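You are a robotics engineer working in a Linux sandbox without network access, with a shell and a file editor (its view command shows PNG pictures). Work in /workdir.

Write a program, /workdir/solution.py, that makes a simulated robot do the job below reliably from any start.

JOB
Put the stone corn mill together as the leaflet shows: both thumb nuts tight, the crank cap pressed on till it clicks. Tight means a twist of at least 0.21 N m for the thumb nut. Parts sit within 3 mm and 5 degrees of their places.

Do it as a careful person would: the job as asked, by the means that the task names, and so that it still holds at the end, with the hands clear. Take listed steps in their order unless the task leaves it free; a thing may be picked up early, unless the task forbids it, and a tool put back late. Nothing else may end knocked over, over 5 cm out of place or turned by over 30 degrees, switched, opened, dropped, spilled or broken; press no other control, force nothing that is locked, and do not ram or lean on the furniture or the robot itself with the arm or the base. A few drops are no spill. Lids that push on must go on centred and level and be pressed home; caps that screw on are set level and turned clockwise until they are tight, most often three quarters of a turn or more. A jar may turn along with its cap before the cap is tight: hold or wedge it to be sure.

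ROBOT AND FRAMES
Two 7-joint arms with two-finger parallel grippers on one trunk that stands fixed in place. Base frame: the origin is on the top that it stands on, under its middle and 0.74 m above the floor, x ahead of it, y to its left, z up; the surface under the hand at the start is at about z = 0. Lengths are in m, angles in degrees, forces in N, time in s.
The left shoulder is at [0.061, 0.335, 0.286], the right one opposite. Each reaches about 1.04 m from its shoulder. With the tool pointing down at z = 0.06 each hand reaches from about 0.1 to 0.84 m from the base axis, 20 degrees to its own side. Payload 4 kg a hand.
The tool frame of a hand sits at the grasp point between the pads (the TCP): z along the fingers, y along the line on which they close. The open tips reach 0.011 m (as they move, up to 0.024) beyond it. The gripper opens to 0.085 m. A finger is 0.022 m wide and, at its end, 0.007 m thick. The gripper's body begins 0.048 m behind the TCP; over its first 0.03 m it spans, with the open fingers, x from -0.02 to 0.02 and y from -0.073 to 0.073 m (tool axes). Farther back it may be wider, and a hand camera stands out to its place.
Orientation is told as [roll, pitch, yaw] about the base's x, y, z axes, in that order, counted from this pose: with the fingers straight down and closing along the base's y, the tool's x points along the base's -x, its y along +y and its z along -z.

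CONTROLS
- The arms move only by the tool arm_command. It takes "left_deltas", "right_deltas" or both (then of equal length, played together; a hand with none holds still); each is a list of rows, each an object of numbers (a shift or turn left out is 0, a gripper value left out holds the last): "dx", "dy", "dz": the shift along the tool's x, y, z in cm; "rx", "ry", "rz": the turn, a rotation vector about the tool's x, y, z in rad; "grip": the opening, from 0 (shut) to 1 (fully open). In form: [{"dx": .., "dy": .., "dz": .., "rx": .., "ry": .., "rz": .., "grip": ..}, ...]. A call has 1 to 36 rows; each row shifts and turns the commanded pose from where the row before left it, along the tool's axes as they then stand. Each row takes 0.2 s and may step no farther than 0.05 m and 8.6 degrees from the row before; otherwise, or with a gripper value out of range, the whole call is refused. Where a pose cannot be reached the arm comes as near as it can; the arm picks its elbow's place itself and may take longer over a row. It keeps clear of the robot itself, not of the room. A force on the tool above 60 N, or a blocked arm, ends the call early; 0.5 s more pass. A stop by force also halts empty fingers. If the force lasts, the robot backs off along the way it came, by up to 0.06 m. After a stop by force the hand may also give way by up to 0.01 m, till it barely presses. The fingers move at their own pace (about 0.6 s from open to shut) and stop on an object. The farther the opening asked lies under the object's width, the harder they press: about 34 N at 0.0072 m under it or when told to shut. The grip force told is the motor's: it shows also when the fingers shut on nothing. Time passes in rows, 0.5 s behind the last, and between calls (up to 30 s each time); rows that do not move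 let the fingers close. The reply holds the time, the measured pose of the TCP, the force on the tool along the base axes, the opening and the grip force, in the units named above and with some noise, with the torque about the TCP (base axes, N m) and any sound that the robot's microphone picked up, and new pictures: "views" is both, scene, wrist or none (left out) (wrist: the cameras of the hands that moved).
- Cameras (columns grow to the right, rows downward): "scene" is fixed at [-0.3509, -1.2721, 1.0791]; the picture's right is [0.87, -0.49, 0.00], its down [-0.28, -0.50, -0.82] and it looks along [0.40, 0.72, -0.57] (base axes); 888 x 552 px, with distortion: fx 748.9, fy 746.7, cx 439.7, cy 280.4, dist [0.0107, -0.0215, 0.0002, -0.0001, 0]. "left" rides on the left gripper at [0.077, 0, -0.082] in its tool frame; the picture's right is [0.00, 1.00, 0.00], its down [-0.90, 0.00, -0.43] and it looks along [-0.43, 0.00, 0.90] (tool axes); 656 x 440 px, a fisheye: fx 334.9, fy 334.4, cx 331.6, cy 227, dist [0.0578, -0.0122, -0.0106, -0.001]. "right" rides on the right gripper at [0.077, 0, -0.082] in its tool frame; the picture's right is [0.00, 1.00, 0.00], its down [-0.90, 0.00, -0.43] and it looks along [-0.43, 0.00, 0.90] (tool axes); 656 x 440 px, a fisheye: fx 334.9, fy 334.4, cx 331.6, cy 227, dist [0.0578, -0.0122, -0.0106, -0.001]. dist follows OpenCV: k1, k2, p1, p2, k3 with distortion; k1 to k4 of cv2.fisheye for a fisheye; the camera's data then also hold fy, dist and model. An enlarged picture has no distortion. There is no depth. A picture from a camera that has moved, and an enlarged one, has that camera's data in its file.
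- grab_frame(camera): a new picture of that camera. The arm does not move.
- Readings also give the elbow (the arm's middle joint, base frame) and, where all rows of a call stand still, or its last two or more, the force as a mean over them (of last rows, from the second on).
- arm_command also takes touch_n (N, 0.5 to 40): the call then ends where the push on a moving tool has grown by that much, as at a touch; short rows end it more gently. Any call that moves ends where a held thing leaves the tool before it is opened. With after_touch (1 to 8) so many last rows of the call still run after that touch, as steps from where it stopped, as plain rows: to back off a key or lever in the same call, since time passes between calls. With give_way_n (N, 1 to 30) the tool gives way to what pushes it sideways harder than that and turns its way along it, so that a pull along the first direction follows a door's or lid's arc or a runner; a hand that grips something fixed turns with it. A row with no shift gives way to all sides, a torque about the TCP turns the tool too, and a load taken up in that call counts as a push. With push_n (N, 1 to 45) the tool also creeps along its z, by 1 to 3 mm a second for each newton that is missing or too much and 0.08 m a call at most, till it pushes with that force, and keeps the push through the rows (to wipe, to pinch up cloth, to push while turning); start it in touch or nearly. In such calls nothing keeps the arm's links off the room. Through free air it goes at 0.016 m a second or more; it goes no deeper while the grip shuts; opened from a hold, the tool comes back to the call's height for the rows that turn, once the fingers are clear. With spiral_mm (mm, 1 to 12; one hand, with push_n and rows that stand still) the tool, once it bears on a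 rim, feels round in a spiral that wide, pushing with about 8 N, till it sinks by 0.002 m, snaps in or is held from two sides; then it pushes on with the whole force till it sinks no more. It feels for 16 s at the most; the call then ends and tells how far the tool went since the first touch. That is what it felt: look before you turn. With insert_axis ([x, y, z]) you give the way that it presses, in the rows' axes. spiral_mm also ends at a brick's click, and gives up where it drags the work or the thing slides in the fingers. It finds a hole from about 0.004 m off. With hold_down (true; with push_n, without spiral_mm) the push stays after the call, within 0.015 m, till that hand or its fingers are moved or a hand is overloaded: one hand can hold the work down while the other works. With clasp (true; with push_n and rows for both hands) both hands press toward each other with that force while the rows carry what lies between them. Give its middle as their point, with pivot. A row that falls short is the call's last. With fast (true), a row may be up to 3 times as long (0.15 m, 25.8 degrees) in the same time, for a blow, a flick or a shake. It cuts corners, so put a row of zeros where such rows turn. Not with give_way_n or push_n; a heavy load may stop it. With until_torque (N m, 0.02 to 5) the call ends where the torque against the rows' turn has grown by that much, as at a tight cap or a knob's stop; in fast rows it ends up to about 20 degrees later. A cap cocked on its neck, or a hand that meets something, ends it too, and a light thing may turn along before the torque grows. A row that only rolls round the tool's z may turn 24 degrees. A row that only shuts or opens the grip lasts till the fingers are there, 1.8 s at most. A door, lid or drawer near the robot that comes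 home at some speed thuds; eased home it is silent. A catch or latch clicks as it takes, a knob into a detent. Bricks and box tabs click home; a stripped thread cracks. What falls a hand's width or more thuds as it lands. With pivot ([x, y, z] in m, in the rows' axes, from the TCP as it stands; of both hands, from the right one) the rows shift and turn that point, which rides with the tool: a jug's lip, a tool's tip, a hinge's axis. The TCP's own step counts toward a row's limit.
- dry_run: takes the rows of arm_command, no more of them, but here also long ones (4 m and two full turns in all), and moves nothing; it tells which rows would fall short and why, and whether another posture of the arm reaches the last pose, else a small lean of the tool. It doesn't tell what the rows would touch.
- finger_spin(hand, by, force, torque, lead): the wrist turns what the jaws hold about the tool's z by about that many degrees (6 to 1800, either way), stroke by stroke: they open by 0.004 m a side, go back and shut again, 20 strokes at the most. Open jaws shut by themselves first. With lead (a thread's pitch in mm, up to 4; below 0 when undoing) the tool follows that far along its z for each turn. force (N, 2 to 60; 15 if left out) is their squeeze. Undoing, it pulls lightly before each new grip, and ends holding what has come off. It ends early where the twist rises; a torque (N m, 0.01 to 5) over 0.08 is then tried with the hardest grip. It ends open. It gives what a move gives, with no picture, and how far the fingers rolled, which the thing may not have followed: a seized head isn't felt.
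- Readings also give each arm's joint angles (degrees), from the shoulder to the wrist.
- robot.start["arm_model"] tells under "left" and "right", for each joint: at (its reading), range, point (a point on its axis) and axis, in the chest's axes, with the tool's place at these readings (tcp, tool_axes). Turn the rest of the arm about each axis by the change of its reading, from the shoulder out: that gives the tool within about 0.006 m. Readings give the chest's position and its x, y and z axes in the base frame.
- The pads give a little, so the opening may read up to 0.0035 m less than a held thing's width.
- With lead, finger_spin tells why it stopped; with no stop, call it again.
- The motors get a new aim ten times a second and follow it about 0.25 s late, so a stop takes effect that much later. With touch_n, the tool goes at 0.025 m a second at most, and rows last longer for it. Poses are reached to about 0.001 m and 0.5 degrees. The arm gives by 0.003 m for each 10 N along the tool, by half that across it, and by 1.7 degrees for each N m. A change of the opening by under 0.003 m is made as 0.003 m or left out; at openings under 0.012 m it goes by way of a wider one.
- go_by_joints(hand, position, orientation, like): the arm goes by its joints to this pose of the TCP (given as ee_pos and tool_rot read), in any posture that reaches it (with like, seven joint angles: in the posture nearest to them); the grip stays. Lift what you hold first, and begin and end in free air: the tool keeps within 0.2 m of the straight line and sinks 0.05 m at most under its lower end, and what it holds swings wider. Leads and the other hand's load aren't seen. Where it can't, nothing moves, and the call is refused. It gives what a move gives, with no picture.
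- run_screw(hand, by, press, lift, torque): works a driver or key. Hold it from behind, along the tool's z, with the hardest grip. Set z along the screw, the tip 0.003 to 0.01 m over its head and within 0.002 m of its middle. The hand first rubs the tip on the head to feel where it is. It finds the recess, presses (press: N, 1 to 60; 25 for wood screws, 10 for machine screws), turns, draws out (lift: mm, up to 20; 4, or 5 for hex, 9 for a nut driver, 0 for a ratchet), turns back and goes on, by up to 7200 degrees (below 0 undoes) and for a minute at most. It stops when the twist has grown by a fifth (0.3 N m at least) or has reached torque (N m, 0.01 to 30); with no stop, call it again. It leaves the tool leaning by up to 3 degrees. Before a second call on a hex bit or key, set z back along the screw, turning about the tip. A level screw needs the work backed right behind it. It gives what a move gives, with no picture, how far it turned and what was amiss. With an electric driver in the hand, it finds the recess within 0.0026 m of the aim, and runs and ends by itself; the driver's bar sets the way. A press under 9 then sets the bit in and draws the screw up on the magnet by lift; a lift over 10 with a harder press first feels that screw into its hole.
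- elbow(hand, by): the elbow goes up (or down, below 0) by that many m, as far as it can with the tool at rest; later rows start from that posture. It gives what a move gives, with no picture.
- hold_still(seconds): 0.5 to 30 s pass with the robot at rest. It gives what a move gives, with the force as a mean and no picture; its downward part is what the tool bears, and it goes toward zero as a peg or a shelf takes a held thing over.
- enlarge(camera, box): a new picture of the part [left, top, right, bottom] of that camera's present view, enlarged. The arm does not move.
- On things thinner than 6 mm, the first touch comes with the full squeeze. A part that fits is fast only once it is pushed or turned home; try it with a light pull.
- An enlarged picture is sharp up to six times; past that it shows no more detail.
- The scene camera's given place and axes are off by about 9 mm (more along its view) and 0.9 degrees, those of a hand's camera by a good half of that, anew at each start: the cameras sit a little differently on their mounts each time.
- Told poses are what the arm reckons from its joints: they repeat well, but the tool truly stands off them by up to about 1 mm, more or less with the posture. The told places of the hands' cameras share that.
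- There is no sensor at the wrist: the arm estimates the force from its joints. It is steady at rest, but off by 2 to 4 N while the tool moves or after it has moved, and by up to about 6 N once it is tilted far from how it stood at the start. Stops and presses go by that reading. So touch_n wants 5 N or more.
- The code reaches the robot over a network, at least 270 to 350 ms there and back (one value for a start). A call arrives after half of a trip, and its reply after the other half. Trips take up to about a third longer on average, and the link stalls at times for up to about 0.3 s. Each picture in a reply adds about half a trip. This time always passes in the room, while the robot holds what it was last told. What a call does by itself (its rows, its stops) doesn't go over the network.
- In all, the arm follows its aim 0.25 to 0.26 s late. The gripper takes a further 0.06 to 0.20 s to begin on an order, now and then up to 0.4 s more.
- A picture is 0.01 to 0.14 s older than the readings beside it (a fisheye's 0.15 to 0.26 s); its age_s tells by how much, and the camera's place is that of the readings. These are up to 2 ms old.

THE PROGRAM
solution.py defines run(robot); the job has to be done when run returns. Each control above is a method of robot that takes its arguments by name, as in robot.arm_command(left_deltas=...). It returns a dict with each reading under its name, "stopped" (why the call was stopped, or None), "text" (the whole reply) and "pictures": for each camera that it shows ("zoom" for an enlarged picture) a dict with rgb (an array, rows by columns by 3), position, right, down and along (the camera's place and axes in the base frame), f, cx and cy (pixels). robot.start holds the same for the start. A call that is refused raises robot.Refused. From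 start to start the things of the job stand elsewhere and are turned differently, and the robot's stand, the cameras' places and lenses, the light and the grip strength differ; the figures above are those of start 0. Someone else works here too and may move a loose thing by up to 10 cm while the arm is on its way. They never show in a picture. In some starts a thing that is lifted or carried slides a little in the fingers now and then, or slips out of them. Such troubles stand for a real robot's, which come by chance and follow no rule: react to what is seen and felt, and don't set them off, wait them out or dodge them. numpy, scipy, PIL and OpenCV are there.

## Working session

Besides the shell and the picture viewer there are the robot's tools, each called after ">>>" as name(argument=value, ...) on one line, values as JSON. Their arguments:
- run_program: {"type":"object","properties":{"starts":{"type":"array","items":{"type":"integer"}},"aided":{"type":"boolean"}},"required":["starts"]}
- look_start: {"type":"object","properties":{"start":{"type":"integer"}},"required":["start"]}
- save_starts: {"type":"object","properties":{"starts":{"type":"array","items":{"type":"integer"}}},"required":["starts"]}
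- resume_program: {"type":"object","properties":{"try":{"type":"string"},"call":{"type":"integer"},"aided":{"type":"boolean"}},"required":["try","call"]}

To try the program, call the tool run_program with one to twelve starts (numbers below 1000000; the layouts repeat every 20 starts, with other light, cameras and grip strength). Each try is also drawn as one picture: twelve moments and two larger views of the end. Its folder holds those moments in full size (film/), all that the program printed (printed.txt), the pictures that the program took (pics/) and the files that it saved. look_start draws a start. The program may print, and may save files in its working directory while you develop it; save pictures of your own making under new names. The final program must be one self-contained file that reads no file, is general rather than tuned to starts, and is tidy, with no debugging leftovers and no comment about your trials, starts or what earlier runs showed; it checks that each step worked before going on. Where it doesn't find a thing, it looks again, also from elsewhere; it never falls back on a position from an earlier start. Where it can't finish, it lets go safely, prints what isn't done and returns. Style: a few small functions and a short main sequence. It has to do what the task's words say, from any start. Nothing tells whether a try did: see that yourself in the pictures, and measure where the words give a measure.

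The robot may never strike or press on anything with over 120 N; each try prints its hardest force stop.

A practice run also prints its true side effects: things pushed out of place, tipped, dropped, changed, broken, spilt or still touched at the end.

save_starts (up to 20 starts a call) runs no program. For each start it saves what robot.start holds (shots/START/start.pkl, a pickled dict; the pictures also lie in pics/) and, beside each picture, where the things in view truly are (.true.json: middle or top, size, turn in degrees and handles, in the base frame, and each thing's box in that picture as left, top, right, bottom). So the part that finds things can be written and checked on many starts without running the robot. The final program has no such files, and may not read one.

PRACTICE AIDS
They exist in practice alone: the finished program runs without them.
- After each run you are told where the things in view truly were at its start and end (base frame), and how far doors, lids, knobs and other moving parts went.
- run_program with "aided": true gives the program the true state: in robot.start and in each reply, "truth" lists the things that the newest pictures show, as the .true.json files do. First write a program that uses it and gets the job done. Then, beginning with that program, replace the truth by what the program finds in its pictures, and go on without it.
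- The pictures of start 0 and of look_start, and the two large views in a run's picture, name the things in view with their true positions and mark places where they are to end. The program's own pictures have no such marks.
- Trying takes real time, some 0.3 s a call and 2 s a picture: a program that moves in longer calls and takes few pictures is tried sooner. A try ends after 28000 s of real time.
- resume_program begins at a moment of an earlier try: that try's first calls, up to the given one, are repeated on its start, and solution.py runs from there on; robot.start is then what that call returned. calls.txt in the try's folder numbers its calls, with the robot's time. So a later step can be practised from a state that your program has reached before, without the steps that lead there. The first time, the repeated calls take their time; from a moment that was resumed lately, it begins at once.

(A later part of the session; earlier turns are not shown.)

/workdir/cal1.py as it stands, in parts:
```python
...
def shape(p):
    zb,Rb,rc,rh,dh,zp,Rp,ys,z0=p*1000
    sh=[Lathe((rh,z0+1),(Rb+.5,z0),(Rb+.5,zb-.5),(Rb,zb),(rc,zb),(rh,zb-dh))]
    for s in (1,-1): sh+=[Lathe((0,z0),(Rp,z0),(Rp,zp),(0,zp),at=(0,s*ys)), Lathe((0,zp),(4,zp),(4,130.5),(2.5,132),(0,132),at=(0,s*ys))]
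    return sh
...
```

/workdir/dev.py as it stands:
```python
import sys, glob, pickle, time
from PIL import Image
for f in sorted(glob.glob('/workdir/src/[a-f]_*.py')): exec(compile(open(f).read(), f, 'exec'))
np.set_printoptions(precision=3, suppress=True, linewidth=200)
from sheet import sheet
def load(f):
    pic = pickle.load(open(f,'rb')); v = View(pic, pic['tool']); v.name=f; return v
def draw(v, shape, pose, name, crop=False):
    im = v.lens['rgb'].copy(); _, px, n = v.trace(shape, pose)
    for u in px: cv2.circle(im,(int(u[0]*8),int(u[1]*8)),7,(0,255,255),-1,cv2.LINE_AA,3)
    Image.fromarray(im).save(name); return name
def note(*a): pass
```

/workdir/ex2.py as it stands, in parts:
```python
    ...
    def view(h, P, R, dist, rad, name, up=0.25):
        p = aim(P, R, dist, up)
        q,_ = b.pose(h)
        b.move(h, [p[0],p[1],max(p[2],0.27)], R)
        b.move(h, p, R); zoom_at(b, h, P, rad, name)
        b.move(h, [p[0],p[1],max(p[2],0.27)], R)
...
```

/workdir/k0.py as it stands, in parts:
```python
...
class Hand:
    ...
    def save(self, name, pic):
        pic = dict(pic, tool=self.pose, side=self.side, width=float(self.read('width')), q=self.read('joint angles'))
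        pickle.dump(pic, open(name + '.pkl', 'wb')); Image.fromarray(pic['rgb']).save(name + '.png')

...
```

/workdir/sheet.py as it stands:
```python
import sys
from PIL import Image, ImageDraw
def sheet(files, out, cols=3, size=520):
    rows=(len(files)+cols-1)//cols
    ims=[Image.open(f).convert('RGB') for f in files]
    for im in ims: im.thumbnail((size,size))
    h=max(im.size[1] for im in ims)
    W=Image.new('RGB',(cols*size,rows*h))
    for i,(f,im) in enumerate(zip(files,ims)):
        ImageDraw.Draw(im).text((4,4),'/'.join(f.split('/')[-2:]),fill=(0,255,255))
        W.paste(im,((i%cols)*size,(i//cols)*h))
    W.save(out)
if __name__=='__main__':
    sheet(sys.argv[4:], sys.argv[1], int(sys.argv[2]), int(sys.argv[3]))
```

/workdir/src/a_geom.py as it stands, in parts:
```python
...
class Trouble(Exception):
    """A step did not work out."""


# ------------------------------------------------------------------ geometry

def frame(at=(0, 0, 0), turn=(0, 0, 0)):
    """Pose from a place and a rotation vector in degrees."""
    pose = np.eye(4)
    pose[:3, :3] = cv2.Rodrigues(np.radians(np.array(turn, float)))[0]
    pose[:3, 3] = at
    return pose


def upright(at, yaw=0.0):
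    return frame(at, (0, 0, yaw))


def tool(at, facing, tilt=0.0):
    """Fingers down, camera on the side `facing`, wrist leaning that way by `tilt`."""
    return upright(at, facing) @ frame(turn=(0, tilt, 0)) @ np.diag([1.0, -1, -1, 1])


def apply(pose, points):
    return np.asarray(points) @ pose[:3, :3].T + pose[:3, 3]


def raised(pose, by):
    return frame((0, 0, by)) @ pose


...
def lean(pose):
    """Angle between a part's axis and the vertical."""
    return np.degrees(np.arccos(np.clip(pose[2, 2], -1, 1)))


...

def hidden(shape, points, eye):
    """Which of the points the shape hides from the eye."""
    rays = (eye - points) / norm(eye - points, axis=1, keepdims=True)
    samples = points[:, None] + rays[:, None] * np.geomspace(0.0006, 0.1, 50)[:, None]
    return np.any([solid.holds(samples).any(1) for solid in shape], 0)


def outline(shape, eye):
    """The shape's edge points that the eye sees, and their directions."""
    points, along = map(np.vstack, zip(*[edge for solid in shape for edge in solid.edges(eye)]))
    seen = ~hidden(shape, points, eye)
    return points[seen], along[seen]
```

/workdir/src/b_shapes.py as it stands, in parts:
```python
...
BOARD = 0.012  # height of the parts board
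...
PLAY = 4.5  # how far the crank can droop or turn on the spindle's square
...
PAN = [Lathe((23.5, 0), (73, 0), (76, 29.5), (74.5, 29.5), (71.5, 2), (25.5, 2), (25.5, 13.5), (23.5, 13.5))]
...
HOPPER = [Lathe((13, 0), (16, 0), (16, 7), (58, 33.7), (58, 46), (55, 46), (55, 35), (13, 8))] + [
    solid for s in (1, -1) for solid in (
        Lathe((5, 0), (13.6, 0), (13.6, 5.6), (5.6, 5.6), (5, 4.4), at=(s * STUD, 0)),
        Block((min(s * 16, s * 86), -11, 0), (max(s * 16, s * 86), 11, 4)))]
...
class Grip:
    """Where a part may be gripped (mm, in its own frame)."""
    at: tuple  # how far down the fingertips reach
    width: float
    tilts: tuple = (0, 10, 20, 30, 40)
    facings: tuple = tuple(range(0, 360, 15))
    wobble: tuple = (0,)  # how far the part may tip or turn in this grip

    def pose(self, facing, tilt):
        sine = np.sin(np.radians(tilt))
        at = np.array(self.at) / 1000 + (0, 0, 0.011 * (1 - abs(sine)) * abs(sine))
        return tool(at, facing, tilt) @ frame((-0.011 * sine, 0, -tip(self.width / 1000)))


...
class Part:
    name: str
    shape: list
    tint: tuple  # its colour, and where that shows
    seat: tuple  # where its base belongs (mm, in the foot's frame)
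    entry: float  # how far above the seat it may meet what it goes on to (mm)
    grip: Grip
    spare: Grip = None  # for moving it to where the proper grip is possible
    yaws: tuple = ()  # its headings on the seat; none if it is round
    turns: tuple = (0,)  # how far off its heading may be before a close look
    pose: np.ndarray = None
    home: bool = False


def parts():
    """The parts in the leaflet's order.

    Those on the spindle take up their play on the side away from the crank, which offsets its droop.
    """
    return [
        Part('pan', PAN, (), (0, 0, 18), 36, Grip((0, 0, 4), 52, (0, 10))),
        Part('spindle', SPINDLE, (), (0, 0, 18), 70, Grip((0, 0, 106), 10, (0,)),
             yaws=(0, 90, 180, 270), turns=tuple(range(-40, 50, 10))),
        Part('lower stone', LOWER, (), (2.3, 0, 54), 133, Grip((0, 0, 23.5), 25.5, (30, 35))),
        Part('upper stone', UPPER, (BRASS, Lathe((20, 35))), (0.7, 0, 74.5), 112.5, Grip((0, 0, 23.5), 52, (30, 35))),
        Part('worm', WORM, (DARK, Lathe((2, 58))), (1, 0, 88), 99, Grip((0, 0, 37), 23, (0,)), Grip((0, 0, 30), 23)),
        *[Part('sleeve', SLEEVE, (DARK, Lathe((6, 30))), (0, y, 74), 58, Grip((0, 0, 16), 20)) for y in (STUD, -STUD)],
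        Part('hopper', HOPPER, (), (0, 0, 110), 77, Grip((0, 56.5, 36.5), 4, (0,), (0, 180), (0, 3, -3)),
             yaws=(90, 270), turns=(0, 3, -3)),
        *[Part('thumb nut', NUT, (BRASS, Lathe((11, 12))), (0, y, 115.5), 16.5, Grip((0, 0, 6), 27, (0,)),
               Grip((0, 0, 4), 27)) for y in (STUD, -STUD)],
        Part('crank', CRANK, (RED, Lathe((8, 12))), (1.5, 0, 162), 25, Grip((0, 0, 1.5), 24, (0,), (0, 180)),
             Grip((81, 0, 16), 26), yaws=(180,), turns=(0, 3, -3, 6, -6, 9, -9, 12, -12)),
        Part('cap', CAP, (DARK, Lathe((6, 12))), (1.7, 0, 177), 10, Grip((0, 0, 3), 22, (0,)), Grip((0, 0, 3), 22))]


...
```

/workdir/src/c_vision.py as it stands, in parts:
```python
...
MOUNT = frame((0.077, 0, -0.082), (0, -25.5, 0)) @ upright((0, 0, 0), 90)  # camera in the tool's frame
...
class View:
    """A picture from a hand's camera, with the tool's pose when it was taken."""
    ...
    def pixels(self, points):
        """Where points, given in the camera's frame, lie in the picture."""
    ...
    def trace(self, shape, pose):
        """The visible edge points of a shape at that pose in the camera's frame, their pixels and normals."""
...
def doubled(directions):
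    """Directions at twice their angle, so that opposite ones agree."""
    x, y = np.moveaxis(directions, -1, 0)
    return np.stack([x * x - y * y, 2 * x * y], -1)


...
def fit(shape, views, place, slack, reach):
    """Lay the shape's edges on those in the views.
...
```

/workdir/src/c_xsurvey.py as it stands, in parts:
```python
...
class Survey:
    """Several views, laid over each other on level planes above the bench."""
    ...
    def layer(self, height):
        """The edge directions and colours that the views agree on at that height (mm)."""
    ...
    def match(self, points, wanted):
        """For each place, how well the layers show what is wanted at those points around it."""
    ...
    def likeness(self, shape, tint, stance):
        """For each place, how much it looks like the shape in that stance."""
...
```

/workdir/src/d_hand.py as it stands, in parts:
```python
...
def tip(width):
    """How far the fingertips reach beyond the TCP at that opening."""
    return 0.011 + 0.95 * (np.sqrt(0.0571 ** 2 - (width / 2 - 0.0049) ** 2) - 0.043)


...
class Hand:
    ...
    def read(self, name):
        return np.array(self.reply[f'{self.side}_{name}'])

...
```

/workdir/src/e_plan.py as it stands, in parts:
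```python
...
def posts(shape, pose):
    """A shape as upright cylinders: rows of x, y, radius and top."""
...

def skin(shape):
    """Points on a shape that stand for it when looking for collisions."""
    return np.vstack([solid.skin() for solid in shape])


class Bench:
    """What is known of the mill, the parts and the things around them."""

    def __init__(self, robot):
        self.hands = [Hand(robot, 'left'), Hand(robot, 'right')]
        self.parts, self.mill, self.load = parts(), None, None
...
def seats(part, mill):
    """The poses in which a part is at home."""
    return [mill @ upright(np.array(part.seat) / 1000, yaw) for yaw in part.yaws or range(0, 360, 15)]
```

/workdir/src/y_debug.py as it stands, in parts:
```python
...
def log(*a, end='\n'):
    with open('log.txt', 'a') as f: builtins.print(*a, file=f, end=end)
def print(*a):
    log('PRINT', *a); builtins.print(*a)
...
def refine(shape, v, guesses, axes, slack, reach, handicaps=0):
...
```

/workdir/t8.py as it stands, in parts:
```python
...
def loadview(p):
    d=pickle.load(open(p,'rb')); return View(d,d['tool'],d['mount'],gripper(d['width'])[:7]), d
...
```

```bash
cd /workdir && nproc && free -g | head -2 && python3 - <<'E'
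import glob,re,pickle
cases=[]
for f in sorted(glob.glob('runs/042_*/log.txt')+['runs/039_start320/log.txt','runs/020_start107/log.txt','runs/020_start100/log.txt']):
    L=open(f).read().split('\n'); d=f[:-8]; seen=set()
    for i,l in enumerate(L):
        m=re.match(r'== state (\d+) after',l)
        if m and 'recover' in L[i-1]:
            n=int(m.group(1)); vs=[]
            for p in sorted(glob.glob(d+'/v*.pkl')):
                k=int(p[-7:-4])
                if n<k<n+30:
                    v=pickle.load(open(p,'rb'))
                    if v.get('model')=='fisheye': vs.append((p,v))
            if len(vs)<6: continue
            vs=vs[:6]; T={}
            for p,v in vs:
                for t in v['truth']:
                    if t['tilt']>3 and 'leaflet' not in t['name']: T[t['name'],tuple(t['centre'])]=t
            for k,t in T.items():
                if k not in seen:
                    seen.add(k); cases.append(dict(state=f'{d}/state_{n}.pkl',views=[p for p,v in vs],truth=t)); print(len(cases)-1,d,n,t['name'],t['centre'],t['yaw'],t['tilt'])
pickle.dump(cases,open('cases.pkl','wb'))
E
```

```text
2
               total        used        free      shared  buff/cache   available
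Mem:               3           0           3           0           0           3
0 runs/020_start100 92 lower millstone [0.095, 0.005, 0.026] -87.0 153
1 runs/020_start100 149 lower millstone [0.098, 0.002, 0.02] -84.0 162
2 runs/020_start100 258 lower millstone [0.098, 0.002, 0.019] -81.0 169
3 runs/020_start107 123 feed worm [0.561, -0.013, 0.028] -78.0 51
4 runs/039_start320 124 feed worm [0.492, 0.007, 0.023] 20.0 90
5 runs/042_start420 96 lower millstone [0.352, 0.021, 0.078] 105.0 124
6 runs/042_start420 173 upper millstone [0.175, -0.078, 0.018] -157.0 180
7 runs/042_start420 242 feed worm [0.48, -0.056, 0.023] 148.0 90
8 runs/042_start420 412 lower millstone [0.346, 0.018, 0.078] 111.0 124
9 runs/042_start420 506 mill hopper [0.399, -0.06, 0.093] 53.0 89
10 runs/042_start420 632 mill crank [0.311, -0.212, 0.024] -105.0 87
11 runs/042_start421 64 masa pan [0.351, 0.062, 0.075] 179.0 48
12 runs/042_start421 323 spacer sleeve [0.418, -0.13, 0.021] -168.0 90
13 runs/042_start421 403 masa pan [0.345, 0.089, 0.036] -176.0 8
14 runs/042_start421 473 masa pan [0.342, 0.092, 0.036] -178.0 8
15 runs/042_start421 473 spacer sleeve [0.426, -0.128, 0.021] -165.0 90
16 runs/042_start421 473 mill hopper [0.404, -0.141, 0.054] 95.0 30
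17 runs/042_start421 546 mill hopper [0.414, -0.142, 0.049] 91.0 17
18 runs/042_start421 546 spacer sleeve [0.44, -0.126, 0.022] -165.0 90
19 runs/042_start421 612 spacer sleeve [0.441, -0.126, 0.022] -165.0 90
```

```bash
cd /workdir && cat > t18.py <<'E'
from t8 import *
cv2.setNumThreads(1)
cases=pickle.load(open('cases.pkl','rb'))
PN={'masa pan':0,'lower millstone':2,'upper millstone':3,'feed worm':4,'spacer sleeve':5,'mill hopper':7,'thumb nut':8,'mill crank':10,'crank cap':11}
MIDP={0:(0,0,.015),2:(0,0,.017),3:(0,0,.0175),4:(0,0,.029),5:(0,0,.018),7:(0,0,.023),8:(0,0,.0085),10:(.041,0,.022),11:(0,0,.008)}
def match(self, points, wanted):
    total = 0
    for (i, j, k), want in zip(np.round(points / (self.STEP, self.STEP, 0.004)).astype(int), wanted.astype('f4')):
        L = self.layer(4 * k)
        total = total + np.roll(L.reshape(-1,5) @ want, -i * L.shape[1] - j)
    return total.reshape(L.shape[:2]) / len(points)
Survey.match = match
def stances(part, leans):
    for tilt, way, spin in product(leans, range(0, 360, 15), range(0, 360 if part.name=='crank' else 180, 30) if part.yaws else [0]):
        pose = upright((0, 0, 0), way) @ frame(turn=(0, -tilt, 0)) @ upright((0, 0, 0), spin)
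        yield raised(pose, BOARD - apply(pose, skin(part.shape))[:, 2].min())
def job(i):
    c=cases[i]; s=pickle.load(open(c['state'],'rb')); views=[loadview(p)[0] for p in c['views']]
    k=PN[c['truth']['name']]; part=parts()[k]; sv=Survey(views); t0=time.time()
    x, y, _ = np.moveaxis(abs(apply(inv(s['mill']), sv.GRID)), -1, 0)
    free=(x<0.22)&(y<0.45)
    R=[]
    for st in stances(part, (15,30,45,90) if k not in (7,10) else (15,30) if k==7 else (90,)):
        sc=sv.likeness(part.shape, part.tint if k!=4 else (), st)*free
        R.append((sc.max(), frame(sv.GRID.reshape(-1,3)[sc.argmax()])@st))
    R.sort(key=lambda r:-r[0]); t1=time.time()
    out=f"case {i} {c['truth']['name']} tilt {c['truth']['tilt']} {t1-t0:.0f}s\n"
    for sc,p in R[:8]:
        mid=apply(p,MIDP[k])
        near=sorted(views,key=lambda v:norm((v.tool[:3,3]-mid)[:2]))[:3]
        axes=frame(mid)
        moved=lambda v: axes@frame(v[:3],v[3:])@inv(axes)@p
        v,q=fit(part.shape,near,lambda v,view:inv(view.tool@view.mount)@moved(v),[0.006]*3+[10]*3,0.006)
        f=moved(v)
        out+=f"   {sc:.2f} lean {lean(p):.0f} err {(mid-c['truth']['centre'])*1000} -> q {q:.2f} lean {lean(f):.0f} err {(apply(f,MIDP[k])-c['truth']['centre'])*1000}\n"
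    return out+f'   {time.time()-t1:.0f}s'
if __name__=='__main__':
    for o in Pool(2).imap(job,[int(a) for a in sys.argv[1:]]): print(o,flush=True)
E
OMP_NUM_THREADS=1 OPENBLAS_NUM_THREADS=1 timeout 560 python3 t18.py 3 4 7 11 12 13 15 19 16 10
```

```text
case 3 feed worm tilt 51 6s
   0.63 lean 90 err [-3.  53.5 -6.6] -> q 0.00 lean 90 err [-3.  53.5 -6.6]
   0.62 lean 90 err [ 0.  55.  -6.6] -> q 0.00 lean 90 err [ 0.  55.  -6.6]
   0.62 lean 90 err [ 0.  55.  -6.6] -> q 0.00 lean 90 err [ 0.  55.  -6.6]
   0.60 lean 90 err [-3.  54.5 -6.6] -> q 0.00 lean 90 err [-3.  54.5 -6.6]
   0.60 lean 90 err [-1.  53.5 -6.6] -> q 0.00 lean 90 err [-1.  53.5 -6.6]
   0.60 lean 90 err [-142.5 -112.1   -6.6] -> q 0.61 lean 91 err [-139.9 -113.2   -1.3]
   0.60 lean 90 err [-231.  -253.5   -6.6] -> q 0.70 lean 92 err [-235.2 -256.4   -7.5]
   0.59 lean 90 err [-141.5 -111.9   -6.6] -> q 0.61 lean 92 err [-139.2 -113.8   -0.5]
   1s
case 4 feed worm tilt 90 6s
   0.70 lean 90 err [-117.  -317.    -1.6] -> q 0.77 lean 87 err [-116.  -316.2    0.2]
   0.69 lean 90 err [-115.  -315.    -1.6] -> q 0.81 lean 93 err [-115.9 -314.3    0.7]
   0.67 lean 90 err [-12.    0.5  -1.6] -> q 0.59 lean 91 err [-11.    2.4  -1.8]
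   0.65 lean 90 err [-12.    3.5  -1.6] -> q 0.61 lean 90 err [-11.6   5.7  -1.8]
   0.65 lean 90 err [ -98.9 -255.5   -1.6] -> q 0.71 lean 86 err [ -98.3 -256.3    6.2]
   0.64 lean 90 err [ -99.1 -254.5   -1.6] -> q 0.64 lean 93 err [ -97.5 -255.4    4.8]
   0.64 lean 90 err [-116.  -298.5   -1.6] -> q 0.79 lean 92 err [-117.6 -294.6   -1.3]
   0.63 lean 90 err [  -2.5 -334.5   -1.6] -> q 0.64 lean 90 err [  -0.4 -335.    -3. ]
   1s
case 7 feed worm tilt 90 6s
   0.75 lean 90 err [-52.   34.5  -1.6] -> q 0.75 lean 92 err [-48.3  34.4  -1.4]
   0.74 lean 90 err [-52.   33.5  -1.6] -> q 0.74 lean 89 err [-48.4  34.8  -1.8]
   0.74 lean 90 err [-51.   22.   -1.6] -> q 0.92 lean 90 err [-48.6  24.3  -2.1]
   0.74 lean 90 err [-51.   22.   -1.6] -> q 0.89 lean 90 err [-48.7  24.5  -1.7]
   0.69 lean 90 err [-288.   -25.5   -1.6] -> q 0.59 lean 84 err [-285.9  -30.3   -2.1]
   0.68 lean 90 err [-61.5 -69.1  -1.6] -> q 0.66 lean 92 err [-58.8 -69.7   1.7]
   0.66 lean 90 err [-104.  -234.5   -1.6] -> q 0.80 lean 88 err [-106.  -229.9   -0.7]
   0.66 lean 90 err [-290.9  -11.5   -1.6] -> q 0.59 lean 95 err [-291.1  -10.7    1.2]
   1s
case 11 masa pan tilt 48 30s
   0.38 lean 90 err [  62. -148.   13.] -> q 0.41 lean 90 err [  60.8 -146.     8.2]
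   0.35 lean 90 err [  32. -144.   13.] -> q 0.39 lean 89 err [  31.  -142.5   12. ]
   0.31 lean 45 err [ 3.7  4.2 -0.8] -> q 0.77 lean 49 err [0.7 1.3 0.6]
   0.28 lean 45 err [-122.4  160.    -0.8] -> q 0.46 lean 44 err [-122.1  160.6   -1.7]
   0.28 lean 90 err [  64.5 -127.9   13. ] -> q 0.27 lean 91 err [  65.7 -125.8    9.7]
   0.28 lean 45 err [-122.8  157.3   -0.8] -> q 0.47 lean 43 err [-122.9  157.1   -0.5]
   0.28 lean 45 err [-3.7  5.2 -0.8] -> q 0.61 lean 45 err [0.8 1.1 0.2]
   0.26 lean 90 err [  66.5 -152.1   13. ] -> q 0.23 lean 90 err [  66.1 -153.8   14.2]
   3s
case 12 spacer sleeve tilt 90 7s
   0.66 lean 90 err [1.3 1.4 1. ] -> q 0.77 lean 88 err [ 2.4  0.9 -2.4]
   0.63 lean 90 err [0.7 0.6 1. ] -> q 0.83 lean 92 err [ 2.3  0.6 -2. ]
   0.50 lean 90 err [0. 2. 1.] -> q 0.75 lean 89 err [ 2.3  1.  -1.5]
   0.50 lean 90 err [2. 0. 1.] -> q 0.78 lean 91 err [ 2.3  0.8 -1.8]
   0.44 lean 15 err [-240.3 -108.    11. ] -> q 0.70 lean 18 err [-240.7 -107.4    8.6]
   0.44 lean 15 err [-241.2 -106.5   11. ] -> q 0.71 lean 17 err [-241.5 -107.4    8.5]
   0.43 lean 90 err [3.  1.6 1. ] -> q 0.71 lean 89 err [ 2.2  1.7 -1.8]
   0.43 lean 15 err [-238.5 -112.8   11. ] -> q 0.78 lean 11 err [-240.6 -111.9    7.2]
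   2s
case 13 masa pan tilt 8 30s
   0.49 lean 15 err [1.1 2.4 9.4] -> q 0.64 lean 13 err [1.6 4.3 6.2]
   0.49 lean 15 err [2.3 3.7 9.4] -> q 0.63 lean 13 err [1.5 4.7 6.8]
   0.48 lean 15 err [1.6 2.9 9.4] -> q 0.63 lean 10 err [0.5 1.5 2.6]
   0.48 lean 15 err [2.  2.7 9.4] -> q 0.63 lean 13 err [1.  4.2 4.2]
   0.47 lean 15 err [1.3 2.  9.4] -> q 0.62 lean 12 err [0.8 3.1 6.8]
   0.47 lean 15 err [3.  2.9 9.4] -> q 0.61 lean 13 err [1.9 3.7 4. ]
   0.46 lean 15 err [1.1 3.  9.4] -> q 0.60 lean 10 err [0.9 2.1 5. ]
   0.46 lean 15 err [2.7 2.  9.4] -> q 0.72 lean 8 err [ 1.6  1.1 -0.6]
   3s
case 15 spacer sleeve tilt 90 8s
   0.38 lean 45 err [-179.   340.4   10.8] -> q 0.66 lean 47 err [-176.4  342.5   10.6]
   0.36 lean 45 err [-181.   337.    10.8] -> q 0.72 lean 45 err [-175.1  338.    14.1]
   0.35 lean 45 err [-176.3  347.3   10.8] -> q 0.63 lean 43 err [-173.9  349.9    7.7]
   0.33 lean 45 err [-37.3  -8.   10.8] -> q 0.55 lean 45 err [-36.4 -10.8   9.5]
   0.31 lean 30 err [ 11.6 209.6  11.6] -> q 0.63 lean 31 err [ 11.2 210.4  11.4]
   0.30 lean 15 err [  7.7 208.   11. ] -> q 0.66 lean 17 err [  5.1 210.   10.4]
   0.30 lean 90 err [-32. -14.   1.] -> q 0.45 lean 92 err [-31.5 -16.2   4.6]
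   0.30 lean 90 err [-32. -12.   1.] -> q 0.41 lean 90 err [-32.5 -11.    0.1]
   2s
case 19 spacer sleeve tilt 90 8s
   0.38 lean 45 err [-194.   338.4    9.8] -> q 0.66 lean 48 err [-190.8  340.4   10. ]
   0.36 lean 45 err [-191.3  343.3    9.8] -> q 0.63 lean 43 err [-188.4  348.3    6.8]
   0.36 lean 45 err [-196.   335.     9.8] -> q 0.70 lean 47 err [-190.9  336.1   12. ]
   0.29 lean 30 err [ -3.4 207.6  10.6] -> q 0.64 lean 33 err [ -4.  207.7  10. ]
   0.29 lean 15 err [ -7.3 206.   10. ] -> q 0.62 lean 17 err [-10.1 207.3  10.8]
   0.28 lean 15 err [ -5.  198.3  10. ] -> q 0.61 lean 17 err [ -7.7 198.2   9.7]
   0.28 lean 45 err [-201.4  331.     9.8] -> q 0.63 lean 45 err [-196.   332.2   10.2]
   0.28 lean 90 err [-153. -192.    0.] -> q 0.67 lean 93 err [-154.4 -187.5   -2.9]
   2s
case 16 mill hopper tilt 30 106s
   0.30 lean 15 err [11.7  3.5 -3.8] -> q 0.54 lean 15 err [12.2  2.9 -4.2]
   0.26 lean 30 err [ -0.5  -1.  -14.1] -> q 0.57 lean 34 err [-1.7  0.4 -9.3]
   0.26 lean 30 err [-0.5  3.   8.7] -> q 0.52 lean 32 err [0.2 1.  4.3]
   0.25 lean 30 err [-2.9 -2.   8.7] -> q 0.60 lean 29 err [ 1.7  1.1 -1.6]
   0.24 lean 30 err [  3.1   4.  -14.1] -> q 0.47 lean 30 err [  1.5   3.6 -10.2]
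   0.23 lean 15 err [12.2  2.8  5.3] -> q 0.48 lean 14 err [10.4  2.   4.1]
   0.23 lean 30 err [-0.9  2.   8.7] -> q 0.50 lean 27 err [ 1.   1.4 -2.2]
   0.23 lean 30 err [-0.  -1.3  8.7] -> q 0.52 lean 28 err [ 1.1 -1.1  1. ]
   5s
case 10 mill crank tilt 87 22s
   0.30 lean 90 err [1.1 0.1 0.6] -> q 0.77 lean 85 err [0.4 0.9 0.4]
   0.27 lean 90 err [103.4 106.7  20.5] -> q 0.42 lean 87 err [101.3 107.5  18.6]
   0.25 lean 90 err [10.4  1.3  0.6] -> q 0.59 lean 92 err [11.1  2.4  1.3]
   0.23 lean 90 err [112.2 103.3  35.5] -> q 0.45 lean 89 err [110.8 100.   32.2]
   0.21 lean 90 err [ 15. -40.  41.] -> q 0.53 lean 90 err [ 15.3 -37.5  37.6]
   0.20 lean 90 err [ 53. 278.  41.] -> q 0.56 lean 90 err [ 55.6 278.3  45.4]
   0.20 lean 90 err [121. 284.  41.] -> q 0.44 lean 90 err [119.6 283.3  44.9]
   0.20 lean 90 err [38.6  0.5  0.6] -> q 0.54 lean 91 err [39.   4.4 -0.1]
   2s
```

```bash
cd /workdir && cat > t19.py <<'E'
from t18 import *
ims=[]
for i in (3,4,7):
    c=cases[i]; views=[loadview(p)[0] for p in c['views']]; ce=np.array(c['truth']['centre'])
    near=sorted(views,key=lambda v:norm((v.tool[:3,3]-ce)[:2]))[:3]
    row_=[]
    for v in near:
        u=v.pixels(apply(inv(v.tool@v.mount),ce)).astype(int)
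        im=cv2.getRectSubPix(v.lens['rgb'],(130,130),(float(u[0]),float(u[1]))); row_.append(cv2.resize(im,None,fx=2.5,fy=2.5,interpolation=cv2.INTER_CUBIC))
    L=Survey(views).layer(24); a=((ce[:2]-(0.05,-0.68))/0.002).astype(int)
    W=np.pad(L,((40,40),(40,40),(0,0)))[a[0]:a[0]+81,a[1]:a[1]+81][::-1,::-1]
    e=np.dstack([norm(W[...,:2],axis=2),W[...,2],W[...,3]])
    row_.append(cv2.resize((e*255).clip(0,255).astype('u1'),(325,325),interpolation=cv2.INTER_NEAREST))
    ims.append(np.hstack(row_))
Image.fromarray(np.vstack(ims)).save('v/a.png')
E
python3 t19.py
```

```text
(no output)
```

View /workdir/v/a.png

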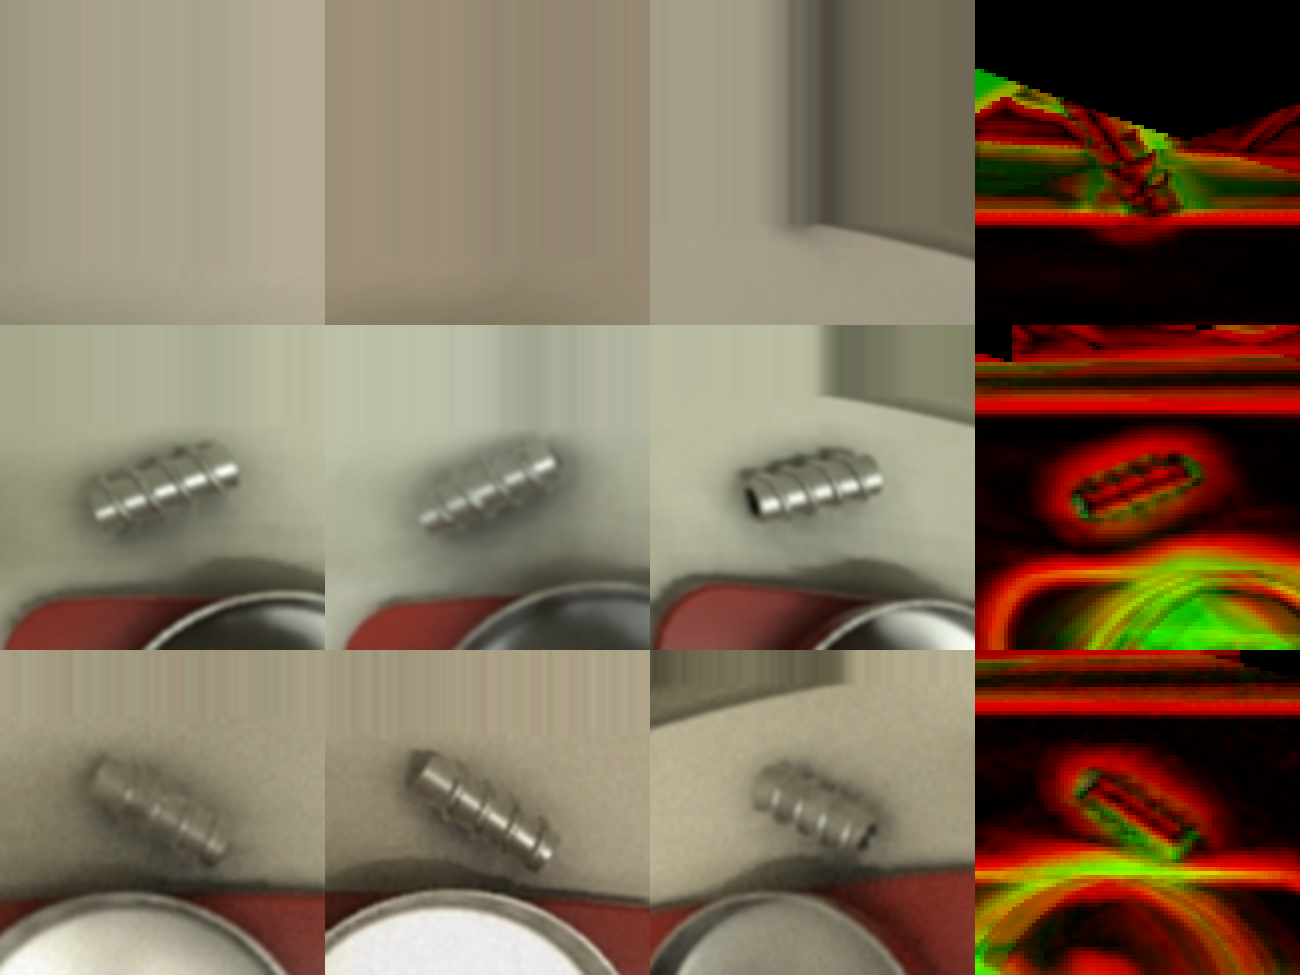

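```bash
cd /workdir && python3 - <<'E'
import glob,re,pickle
from PIL import Image
fs=[]
for r in ('039_start312','039_start315','039_start318'):
    cur=None
    for l in open(f'runs/{r}/log.txt'):
        m=re.search(r'===== (.*)',l)
        if m: cur=m.group(1).strip()
        m=re.search(r'\(o(\d+)\)',l)
        if m and cur=='worm':
            v=pickle.load(open(f'runs/{r}/v{m.group(1)}.pkl','rb')); n=f'/tmp/w{len(fs)}.png'; Image.fromarray(v['rgb']).save(n); fs.append(n)
for r,n in (('039_start320',162),('039_start320',201)):
    v=pickle.load(open(f'runs/{r}/v{n}.pkl','rb')); n=f'/tmp/w{len(fs)}.png'; Image.fromarray(v['rgb']).save(n); fs.append(n)
from sheet import sheet
print(len(fs)); sheet(fs[:12],'v/a.png',4,380)
E
```

```text
11
```

View /workdir/v/a.png

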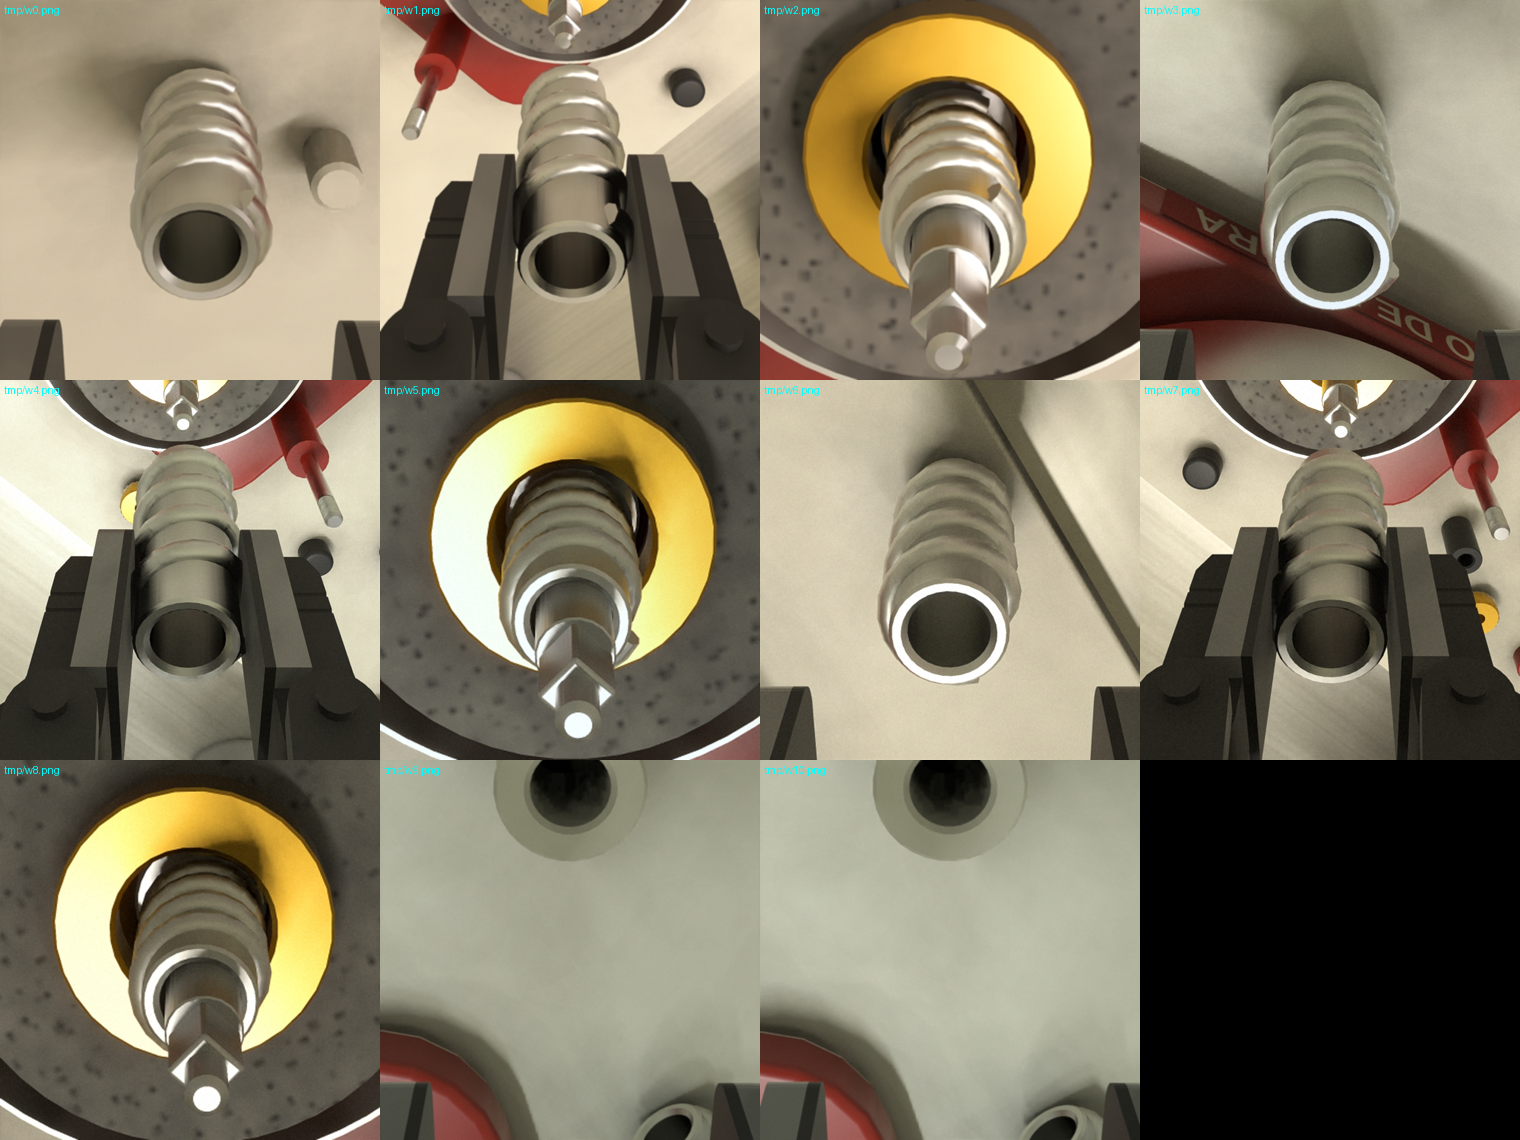

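```bash
cd /workdir && cat > t20.py <<'E'
from t8 import *
import re
cv2.setNumThreads(1)
def job(a):
    state,vf,k=a; s=pickle.load(open(state,'rb')); v,d=loadview(vf); part=parts()[k]
    mill=s['hands'][d['side']=='right'][1]; seat=seats(part,mill)[0]
    guesses=[seat@upright((0,0,0),t)@frame(turn=(0,PLAY*(part.name=='crank'),0)) for t in part.turns]
    n=len(v.trace(part.shape,inv(v.tool@v.mount)@seat)[0])
    f,q=refine(part.shape,v,guesses,seat,[0.002,0.002,0.002,1,1,3],0.005); off=(f-seat)[:3,3]
    return k,q*(abs(off[2])<0.003 and norm(off[:2])<0.005),n
if __name__=='__main__':
    J=[]
    for f in sorted(glob.glob('runs/039_*/log.txt')):
        d=f[:-8]; cur=None; last=None
        for l in open(f):
            m=re.search(r'===== (?!recover)(.*)',l)
            if m: cur=m.group(1).strip()
            m=re.match(r'== state (\d+)',l)
            if m: st=f'{d}/state_{m.group(1)}.pkl'
            m=re.search(r'\(o(\d+)\).*seated',l)
            if m and cur in ('pan','lower stone','upper stone','hopper'):
                for k in dict([('pan',(1,2)),('lower stone',(3,)),('upper stone',(4,7)),('hopper',(8,9,10,11))])[cur]: J.append((st,f'{d}/v{m.group(1)}.pkl',k))
    Q=collections.defaultdict(list)
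    for k,q,n in Pool(2).imap(job,J): Q[k].append(q)
    for k in sorted(Q): print(parts()[k].name,np.round(sorted(Q[k])[::-1],2).tolist())
    import json
    j=json.load(open('runs/041_start402/pics/248_zoom.json')); rgb=np.array(Image.open('runs/041_start402/pics/248_zoom.png').convert('RGB'))
    cam=np.eye(4); cam[:3,:3]=np.array([j['right'],j['down'],j['along']]).T; cam[:3,3]=j['position']
    v=View(dict(j,rgb=rgb),cam@inv(MOUNT)); seat=upright((0.372,-0.04,0.122),90)
    print(refine(HOPPER,v,[seat],seat,[0.002,0.002,0.002,1,1,3],0.008)[1])
E
OMP_NUM_THREADS=1 OPENBLAS_NUM_THREADS=1 timeout 560 python3 t20.py
```

```text
spindle [0.3, 0.28, 0.26, 0.25, 0.23, 0.23, 0.21, 0.2, 0.19, 0.18, 0.18, 0.14]
lower stone [0.3, 0.23, 0.23, 0.19, 0.19, 0.18, 0.18, 0.18, 0.18, 0.17, 0.15, 0.15]
upper stone [0.31, 0.3, 0.29, 0.28, 0.28, 0.28, 0.27, 0.25, 0.25, 0.24, 0.24, 0.23]
worm [0.37, 0.35, 0.32, 0.31, 0.3, 0.3, 0.3, 0.29, 0.29, 0.26, 0.25, 0.17]
hopper [0.3, 0.3, 0.29, 0.28, 0.25, 0.25, 0.25, 0.23, 0.2, 0.2, 0.19, 0.19]
thumb nut [0.6, 0.52, 0.5, 0.49, 0.44, 0.43, 0.43, 0.43, 0.41, 0.38, 0.37]
thumb nut [0.52, 0.48, 0.46, 0.46, 0.44, 0.43, 0.3, 0.29, 0.23, 0.2, 0.18]
crank [0.45, 0.43, 0.4, 0.4, 0.37, 0.31, 0.31, 0.3, 0.3, 0.28, 0.22]
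cap [0.21, 0.19, 0.19, 0.18, 0.18, 0.18, 0.18, 0.17, 0.15, 0.14, 0.12]
0.37707645719028415
```

```bash
cd /workdir && python3 - <<'E'
def sub(p,a,b):
    s=open(p).read(); assert s.count(a)==1,(p,a); open(p,'w').write(s.replace(a,b))
# geometry
sub('src/a_geom.py','''    """A step did not work out."""
''','''    """A step did not work out."""


class Missing(Trouble):
    """A part is not to be had where it was thought to be."""
''')
# shapes
sub('src/b_shapes.py','''    wobble: tuple = (0,)  # how far the part may tip or turn in this grip
''','''    wobble: tuple = (0,)  # how far the part may tip or turn in this grip
    aside: float = 0  # shift towards the camera's side, for a part that lies on its other side
''')
sub('src/b_shapes.py',"frame((-0.011 * sine, 0, -tip(self.width / 1000)))","frame((self.aside / 1000 - 0.011 * sine, 0, -tip(self.width / 1000)))")
sub('src/b_shapes.py','''    pose: np.ndarray = None
    home: bool = False
''','''    leans: tuple = (90,)  # how it may come to rest after a fall
    pose: np.ndarray = None
    home: bool = False
    retaken: bool = False

    def falls(self):
        """The stances in which it may lean or lie on the board."""
        for tilt, yaw, spin in product(self.leans, range(0, 360, 15), range(0, 360, 30) if self.yaws else [0]):
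            stance = upright((0, 0, 0), yaw) @ frame(turn=(0, -tilt, 0)) @ upright((0, 0, 0), spin)
            yield raised(stance, BOARD - bottom(self.shape, stance))
''')
sub('src/b_shapes.py','''    return [
        Part('pan', PAN, (), (0, 0, 18), 36, Grip((0, 0, 4), 52, (0, 10))),''','''    flat = (10, 22, 34, 46)
    return [
        Part('pan', PAN, (), (0, 0, 18), 36, Grip((0, 0, 4), 52, (0, 10)), leans=flat),''')
sub('src/b_shapes.py',"turns=tuple(range(-40, 50, 10))),","turns=tuple(range(-40, 50, 10)), leans=()),")
sub('src/b_shapes.py',"Grip((0, 0, 23.5), 25.5, (30, 35))),","Grip((0, 0, 23.5), 25.5, (30, 35)), leans=flat),")
sub('src/b_shapes.py',"Grip((0, 0, 23.5), 52, (30, 35))),","Grip((0, 0, 23.5), 52, (30, 35)),\n             leans=flat),")
sub('src/b_shapes.py',"turns=(0, 3, -3)),","turns=(0, 3, -3), leans=(15, 30)),")
sub('src/a_geom.py','''def hidden(shape, points, eye):''','''def skin(shape):
    """Points on a shape that stand for it when looking for collisions."""
    return np.vstack([solid.skin() for solid in shape])


def bottom(shape, pose):
    return apply(pose, skin(shape))[:, 2].min()


def hidden(shape, points, eye):''')
sub('src/e_plan.py','''def skin(shape):
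    """Points on a shape that stand for it when looking for collisions."""
    return np.vstack([solid.skin() for solid in shape])


''','')
E
cat > t21.py <<'E'
from t18 import cases,PN,MIDP
from t8 import *
cv2.setNumThreads(1)
Survey.match=Survey.__dict__['match']
def likeness(self, shape, tint, stance):
    points, along = outline(shape, apply(inv(stance), (0, 0, 1)))
    points, along = apply(stance, points), along @ stance[:3, :3].T
    level = abs(along[:, 2]) < 0.5
    w = doubled(along[level, :2] * (1, -1))
    if ZERO: w = w - w.mean(0); w = w / np.sqrt((w**2).sum(1).mean())
    score = self.match(points[level], np.pad(w, ((0, 0), (0, 3))))
    if tint:
        patch = apply(stance, tint[1].skin())
        score *= 0.3 + 0.7 * self.match(patch, np.tile(np.eye(5)[tint[0]], (len(patch), 1)))
    return score
Survey.likeness=likeness
def job(a):
    global ZERO
    i,ZERO=a
    c=cases[i]; s=pickle.load(open(c['state'],'rb')); views=[loadview(p)[0] for p in c['views']]
    k=PN[c['truth']['name']]; part=parts()[k]; sv=Survey(views); t0=time.time()
    x, y, _ = np.moveaxis(abs(apply(inv(s['mill']), sv.GRID)), -1, 0)
    free=(x<0.22)&(y<0.45)&((x > 0.078) | (y > 0.118))
    for j,(p,(pose,home)) in enumerate(zip(parts(),s['poses'])):
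        if pose is not None and p.name!=part.name:
            for *at, radius, _ in posts(p.shape,pose): free &= norm(sv.GRID[..., :2] - at, axis=2) > radius + 0.007
    R=[]
    for st in part.falls():
        sc=sv.likeness(part.shape, part.tint if k!=4 else (), st)*free
        R.append((sc.max(), frame(sv.GRID.reshape(-1,3)[sc.argmax()])@st))
    R.sort(key=lambda r:-r[0]); t1=time.time()
    out=f"case {i} zero {ZERO} {c['truth']['name']} tilt {c['truth']['tilt']} {t1-t0:.0f}s\n"
    for sc,p in R[:6]:
        mid=apply(p,MIDP[k])
        near=sorted(views,key=lambda v:norm((v.tool[:3,3]-mid)[:2]))[:3]
        axes=frame(mid)
        moved=lambda v: axes@frame(v[:3],v[3:])@inv(axes)@p
        v,q=fit(part.shape,near,lambda v,view:inv(view.tool@view.mount)@moved(v),[0.006]*3+[10]*3,0.006)
        f=moved(v)
        out+=f"   {sc:.2f} lean {lean(p):.0f} err {(mid-c['truth']['centre'])*1000} -> q {q:.2f} lean {lean(f):.0f} err {(apply(f,MIDP[k])-c['truth']['centre'])*1000}\n"
    return out
if __name__=='__main__':
    for o in Pool(2).imap(job,[(int(a),z) for a in sys.argv[1:] for z in (0,1)]): print(o,end='',flush=True)
E
OMP_NUM_THREADS=1 OPENBLAS_NUM_THREADS=1 timeout 560 python3 t21.py 4 7 12 15
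```

```text
case 4 zero 0 feed worm tilt 90 2s
   0.69 lean 90 err [-115.  -315.    -1.6] -> q 0.81 lean 93 err [-115.9 -314.3    0.7]
   0.67 lean 90 err [-12.    0.5  -1.6] -> q 0.59 lean 91 err [-11.    2.4  -1.8]
   0.65 lean 90 err [-12.    3.5  -1.6] -> q 0.61 lean 90 err [-11.6   5.7  -1.8]
   0.64 lean 90 err [-116.  -298.5   -1.6] -> q 0.79 lean 92 err [-117.6 -294.6   -1.3]
   0.64 lean 90 err [-11.    3.   -1.6] -> q 0.73 lean 92 err [-9.7  4.1 -1.9]
   0.63 lean 90 err [  -2.5 -334.5   -1.6] -> q 0.64 lean 90 err [  -0.4 -335.    -3. ]
case 4 zero 1 feed worm tilt 90 2s
   0.28 lean 90 err [-196.5 -320.1   -1.6] -> q 0.35 lean 88 err [-199.4 -327.6    1.3]
   0.27 lean 90 err [-160.5 -383.5   -1.6] -> q 0.48 lean 89 err [-167.9 -387.5    1.1]
   0.25 lean 90 err [-180.  -374.    -1.6] -> q 0.58 lean 93 err [-180.7 -376.7   -2.5]
   0.25 lean 90 err [-188.5 -431.    -1.6] -> q 0.63 lean 83 err [-191.2 -429.6    2.9]
   0.24 lean 90 err [-157.1 -389.5   -1.6] -> q 0.27 lean 88 err [-163.6 -392.7    1.5]
   0.23 lean 90 err [-231.5 -366.5   -1.6] -> q 0.61 lean 97 err [-235.8 -367.1   -1.1]
case 7 zero 0 feed worm tilt 90 1s
   0.75 lean 90 err [-52.   34.5  -1.6] -> q 0.75 lean 92 err [-48.3  34.4  -1.4]
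   0.74 lean 90 err [-51.   22.   -1.6] -> q 0.89 lean 90 err [-48.7  24.5  -1.7]
   0.69 lean 90 err [-288.   -25.5   -1.6] -> q 0.59 lean 84 err [-285.9  -30.3   -2.1]
   0.68 lean 90 err [-288.   -16.5   -1.6] -> q 0.67 lean 81 err [-284.   -13.9   -2.6]
   0.66 lean 90 err [-287.   -20.    -1.6] -> q 0.74 lean 81 err [-283.3  -21.6   -3.5]
   0.66 lean 90 err [-290.9  -11.5   -1.6] -> q 0.59 lean 95 err [-291.1  -10.7    1.2]
case 7 zero 1 feed worm tilt 90 1s
   0.27 lean 90 err [-184.5 -257.1   -1.6] -> q 0.41 lean 89 err [-187.9 -263.8    1.8]
   0.26 lean 90 err [-150.5 -318.5   -1.6] -> q 0.52 lean 89 err [-155.9 -324.1    1.4]
   0.24 lean 90 err [-145.1 -324.5   -1.6] -> q 0.41 lean 89 err [-152.  -329.1    2. ]
   0.24 lean 90 err [-146.  -167.    -1.6] -> q 0.41 lean 81 err [-145.  -166.9    2.8]
   0.24 lean 90 err [-191.5 -361.5   -1.6] -> q 0.65 lean 92 err [-191.4 -364.8    0.2]
   0.22 lean 90 err [-176.5 -368.    -1.6] -> q 0.63 lean 88 err [-173.9 -367.3    2.3]
case 12 zero 0 spacer sleeve tilt 90 2s
   0.66 lean 90 err [1.3 1.4 1. ] -> q 0.77 lean 88 err [ 2.4  0.9 -2.4]
   0.63 lean 90 err [0.7 0.6 1. ] -> q 0.83 lean 92 err [ 2.3  0.6 -2. ]
   0.50 lean 90 err [0. 2. 1.] -> q 0.75 lean 89 err [ 2.3  1.  -1.5]
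   0.50 lean 90 err [2. 0. 1.] -> q 0.78 lean 91 err [ 2.3  0.8 -1.8]
   0.43 lean 90 err [3.  1.6 1. ] -> q 0.71 lean 89 err [ 2.2  1.7 -1.8]
   0.36 lean 90 err [-1.  -1.6  1. ] -> q 0.68 lean 91 err [ 1.8  1.  -2. ]
case 12 zero 1 spacer sleeve tilt 90 2s
   0.59 lean 90 err [1.3 1.4 1. ] -> q 0.77 lean 88 err [ 2.4  0.9 -2.4]
   0.56 lean 90 err [0.7 0.6 1. ] -> q 0.83 lean 92 err [ 2.3  0.6 -2. ]
   0.46 lean 90 err [0. 2. 1.] -> q 0.75 lean 89 err [ 2.3  1.  -1.5]
   0.45 lean 90 err [2. 0. 1.] -> q 0.78 lean 91 err [ 2.3  0.8 -1.8]
   0.37 lean 90 err [3.  1.6 1. ] -> q 0.71 lean 89 err [ 2.2  1.7 -1.8]
   0.33 lean 90 err [-1.  -1.6  1. ] -> q 0.68 lean 91 err [ 1.8  1.  -2. ]
case 15 zero 0 spacer sleeve tilt 90 2s
   0.26 lean 90 err [-210.7  130.7    1. ] -> q 0.49 lean 92 err [-210.4  130.9   -1.3]
   0.25 lean 90 err [-213.   129.6    1. ] -> q 0.44 lean 93 err [-212.8  129.    -0.1]
   0.25 lean 90 err [-30.7 -11.4   1. ] -> q 0.41 lean 92 err [-33.3 -12.4   2.1]
   0.25 lean 90 err [-209.6  133.     1. ] -> q 0.53 lean 90 err [-207.5  130.8    0.3]
   0.25 lean 90 err [-28.7 -12.6   1. ] -> q 0.42 lean 91 err [-29.  -16.9   3.7]
   0.23 lean 90 err [  8. 206.   1.] -> q 0.61 lean 90 err [ 10.9 206.2   0.2]
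case 15 zero 1 spacer sleeve tilt 90 3s
   0.28 lean 90 err [-210.7  130.7    1. ] -> q 0.49 lean 92 err [-210.4  130.9   -1.3]
   0.28 lean 90 err [-209.6  133.     1. ] -> q 0.53 lean 90 err [-207.5  130.8    0.3]
   0.27 lean 90 err [-213.   129.6    1. ] -> q 0.44 lean 93 err [-212.8  129.    -0.1]
   0.27 lean 90 err [-209.4  134.7    1. ] -> q 0.51 lean 88 err [-207.2  134.    -1.5]
   0.27 lean 90 err [-209.4  139.3    1. ] -> q 0.58 lean 91 err [-216.7  136.4    0.4]
   0.26 lean 90 err [-210.7  141.3    1. ] -> q 0.58 lean 92 err [-215.5  137.5    0.6]
```

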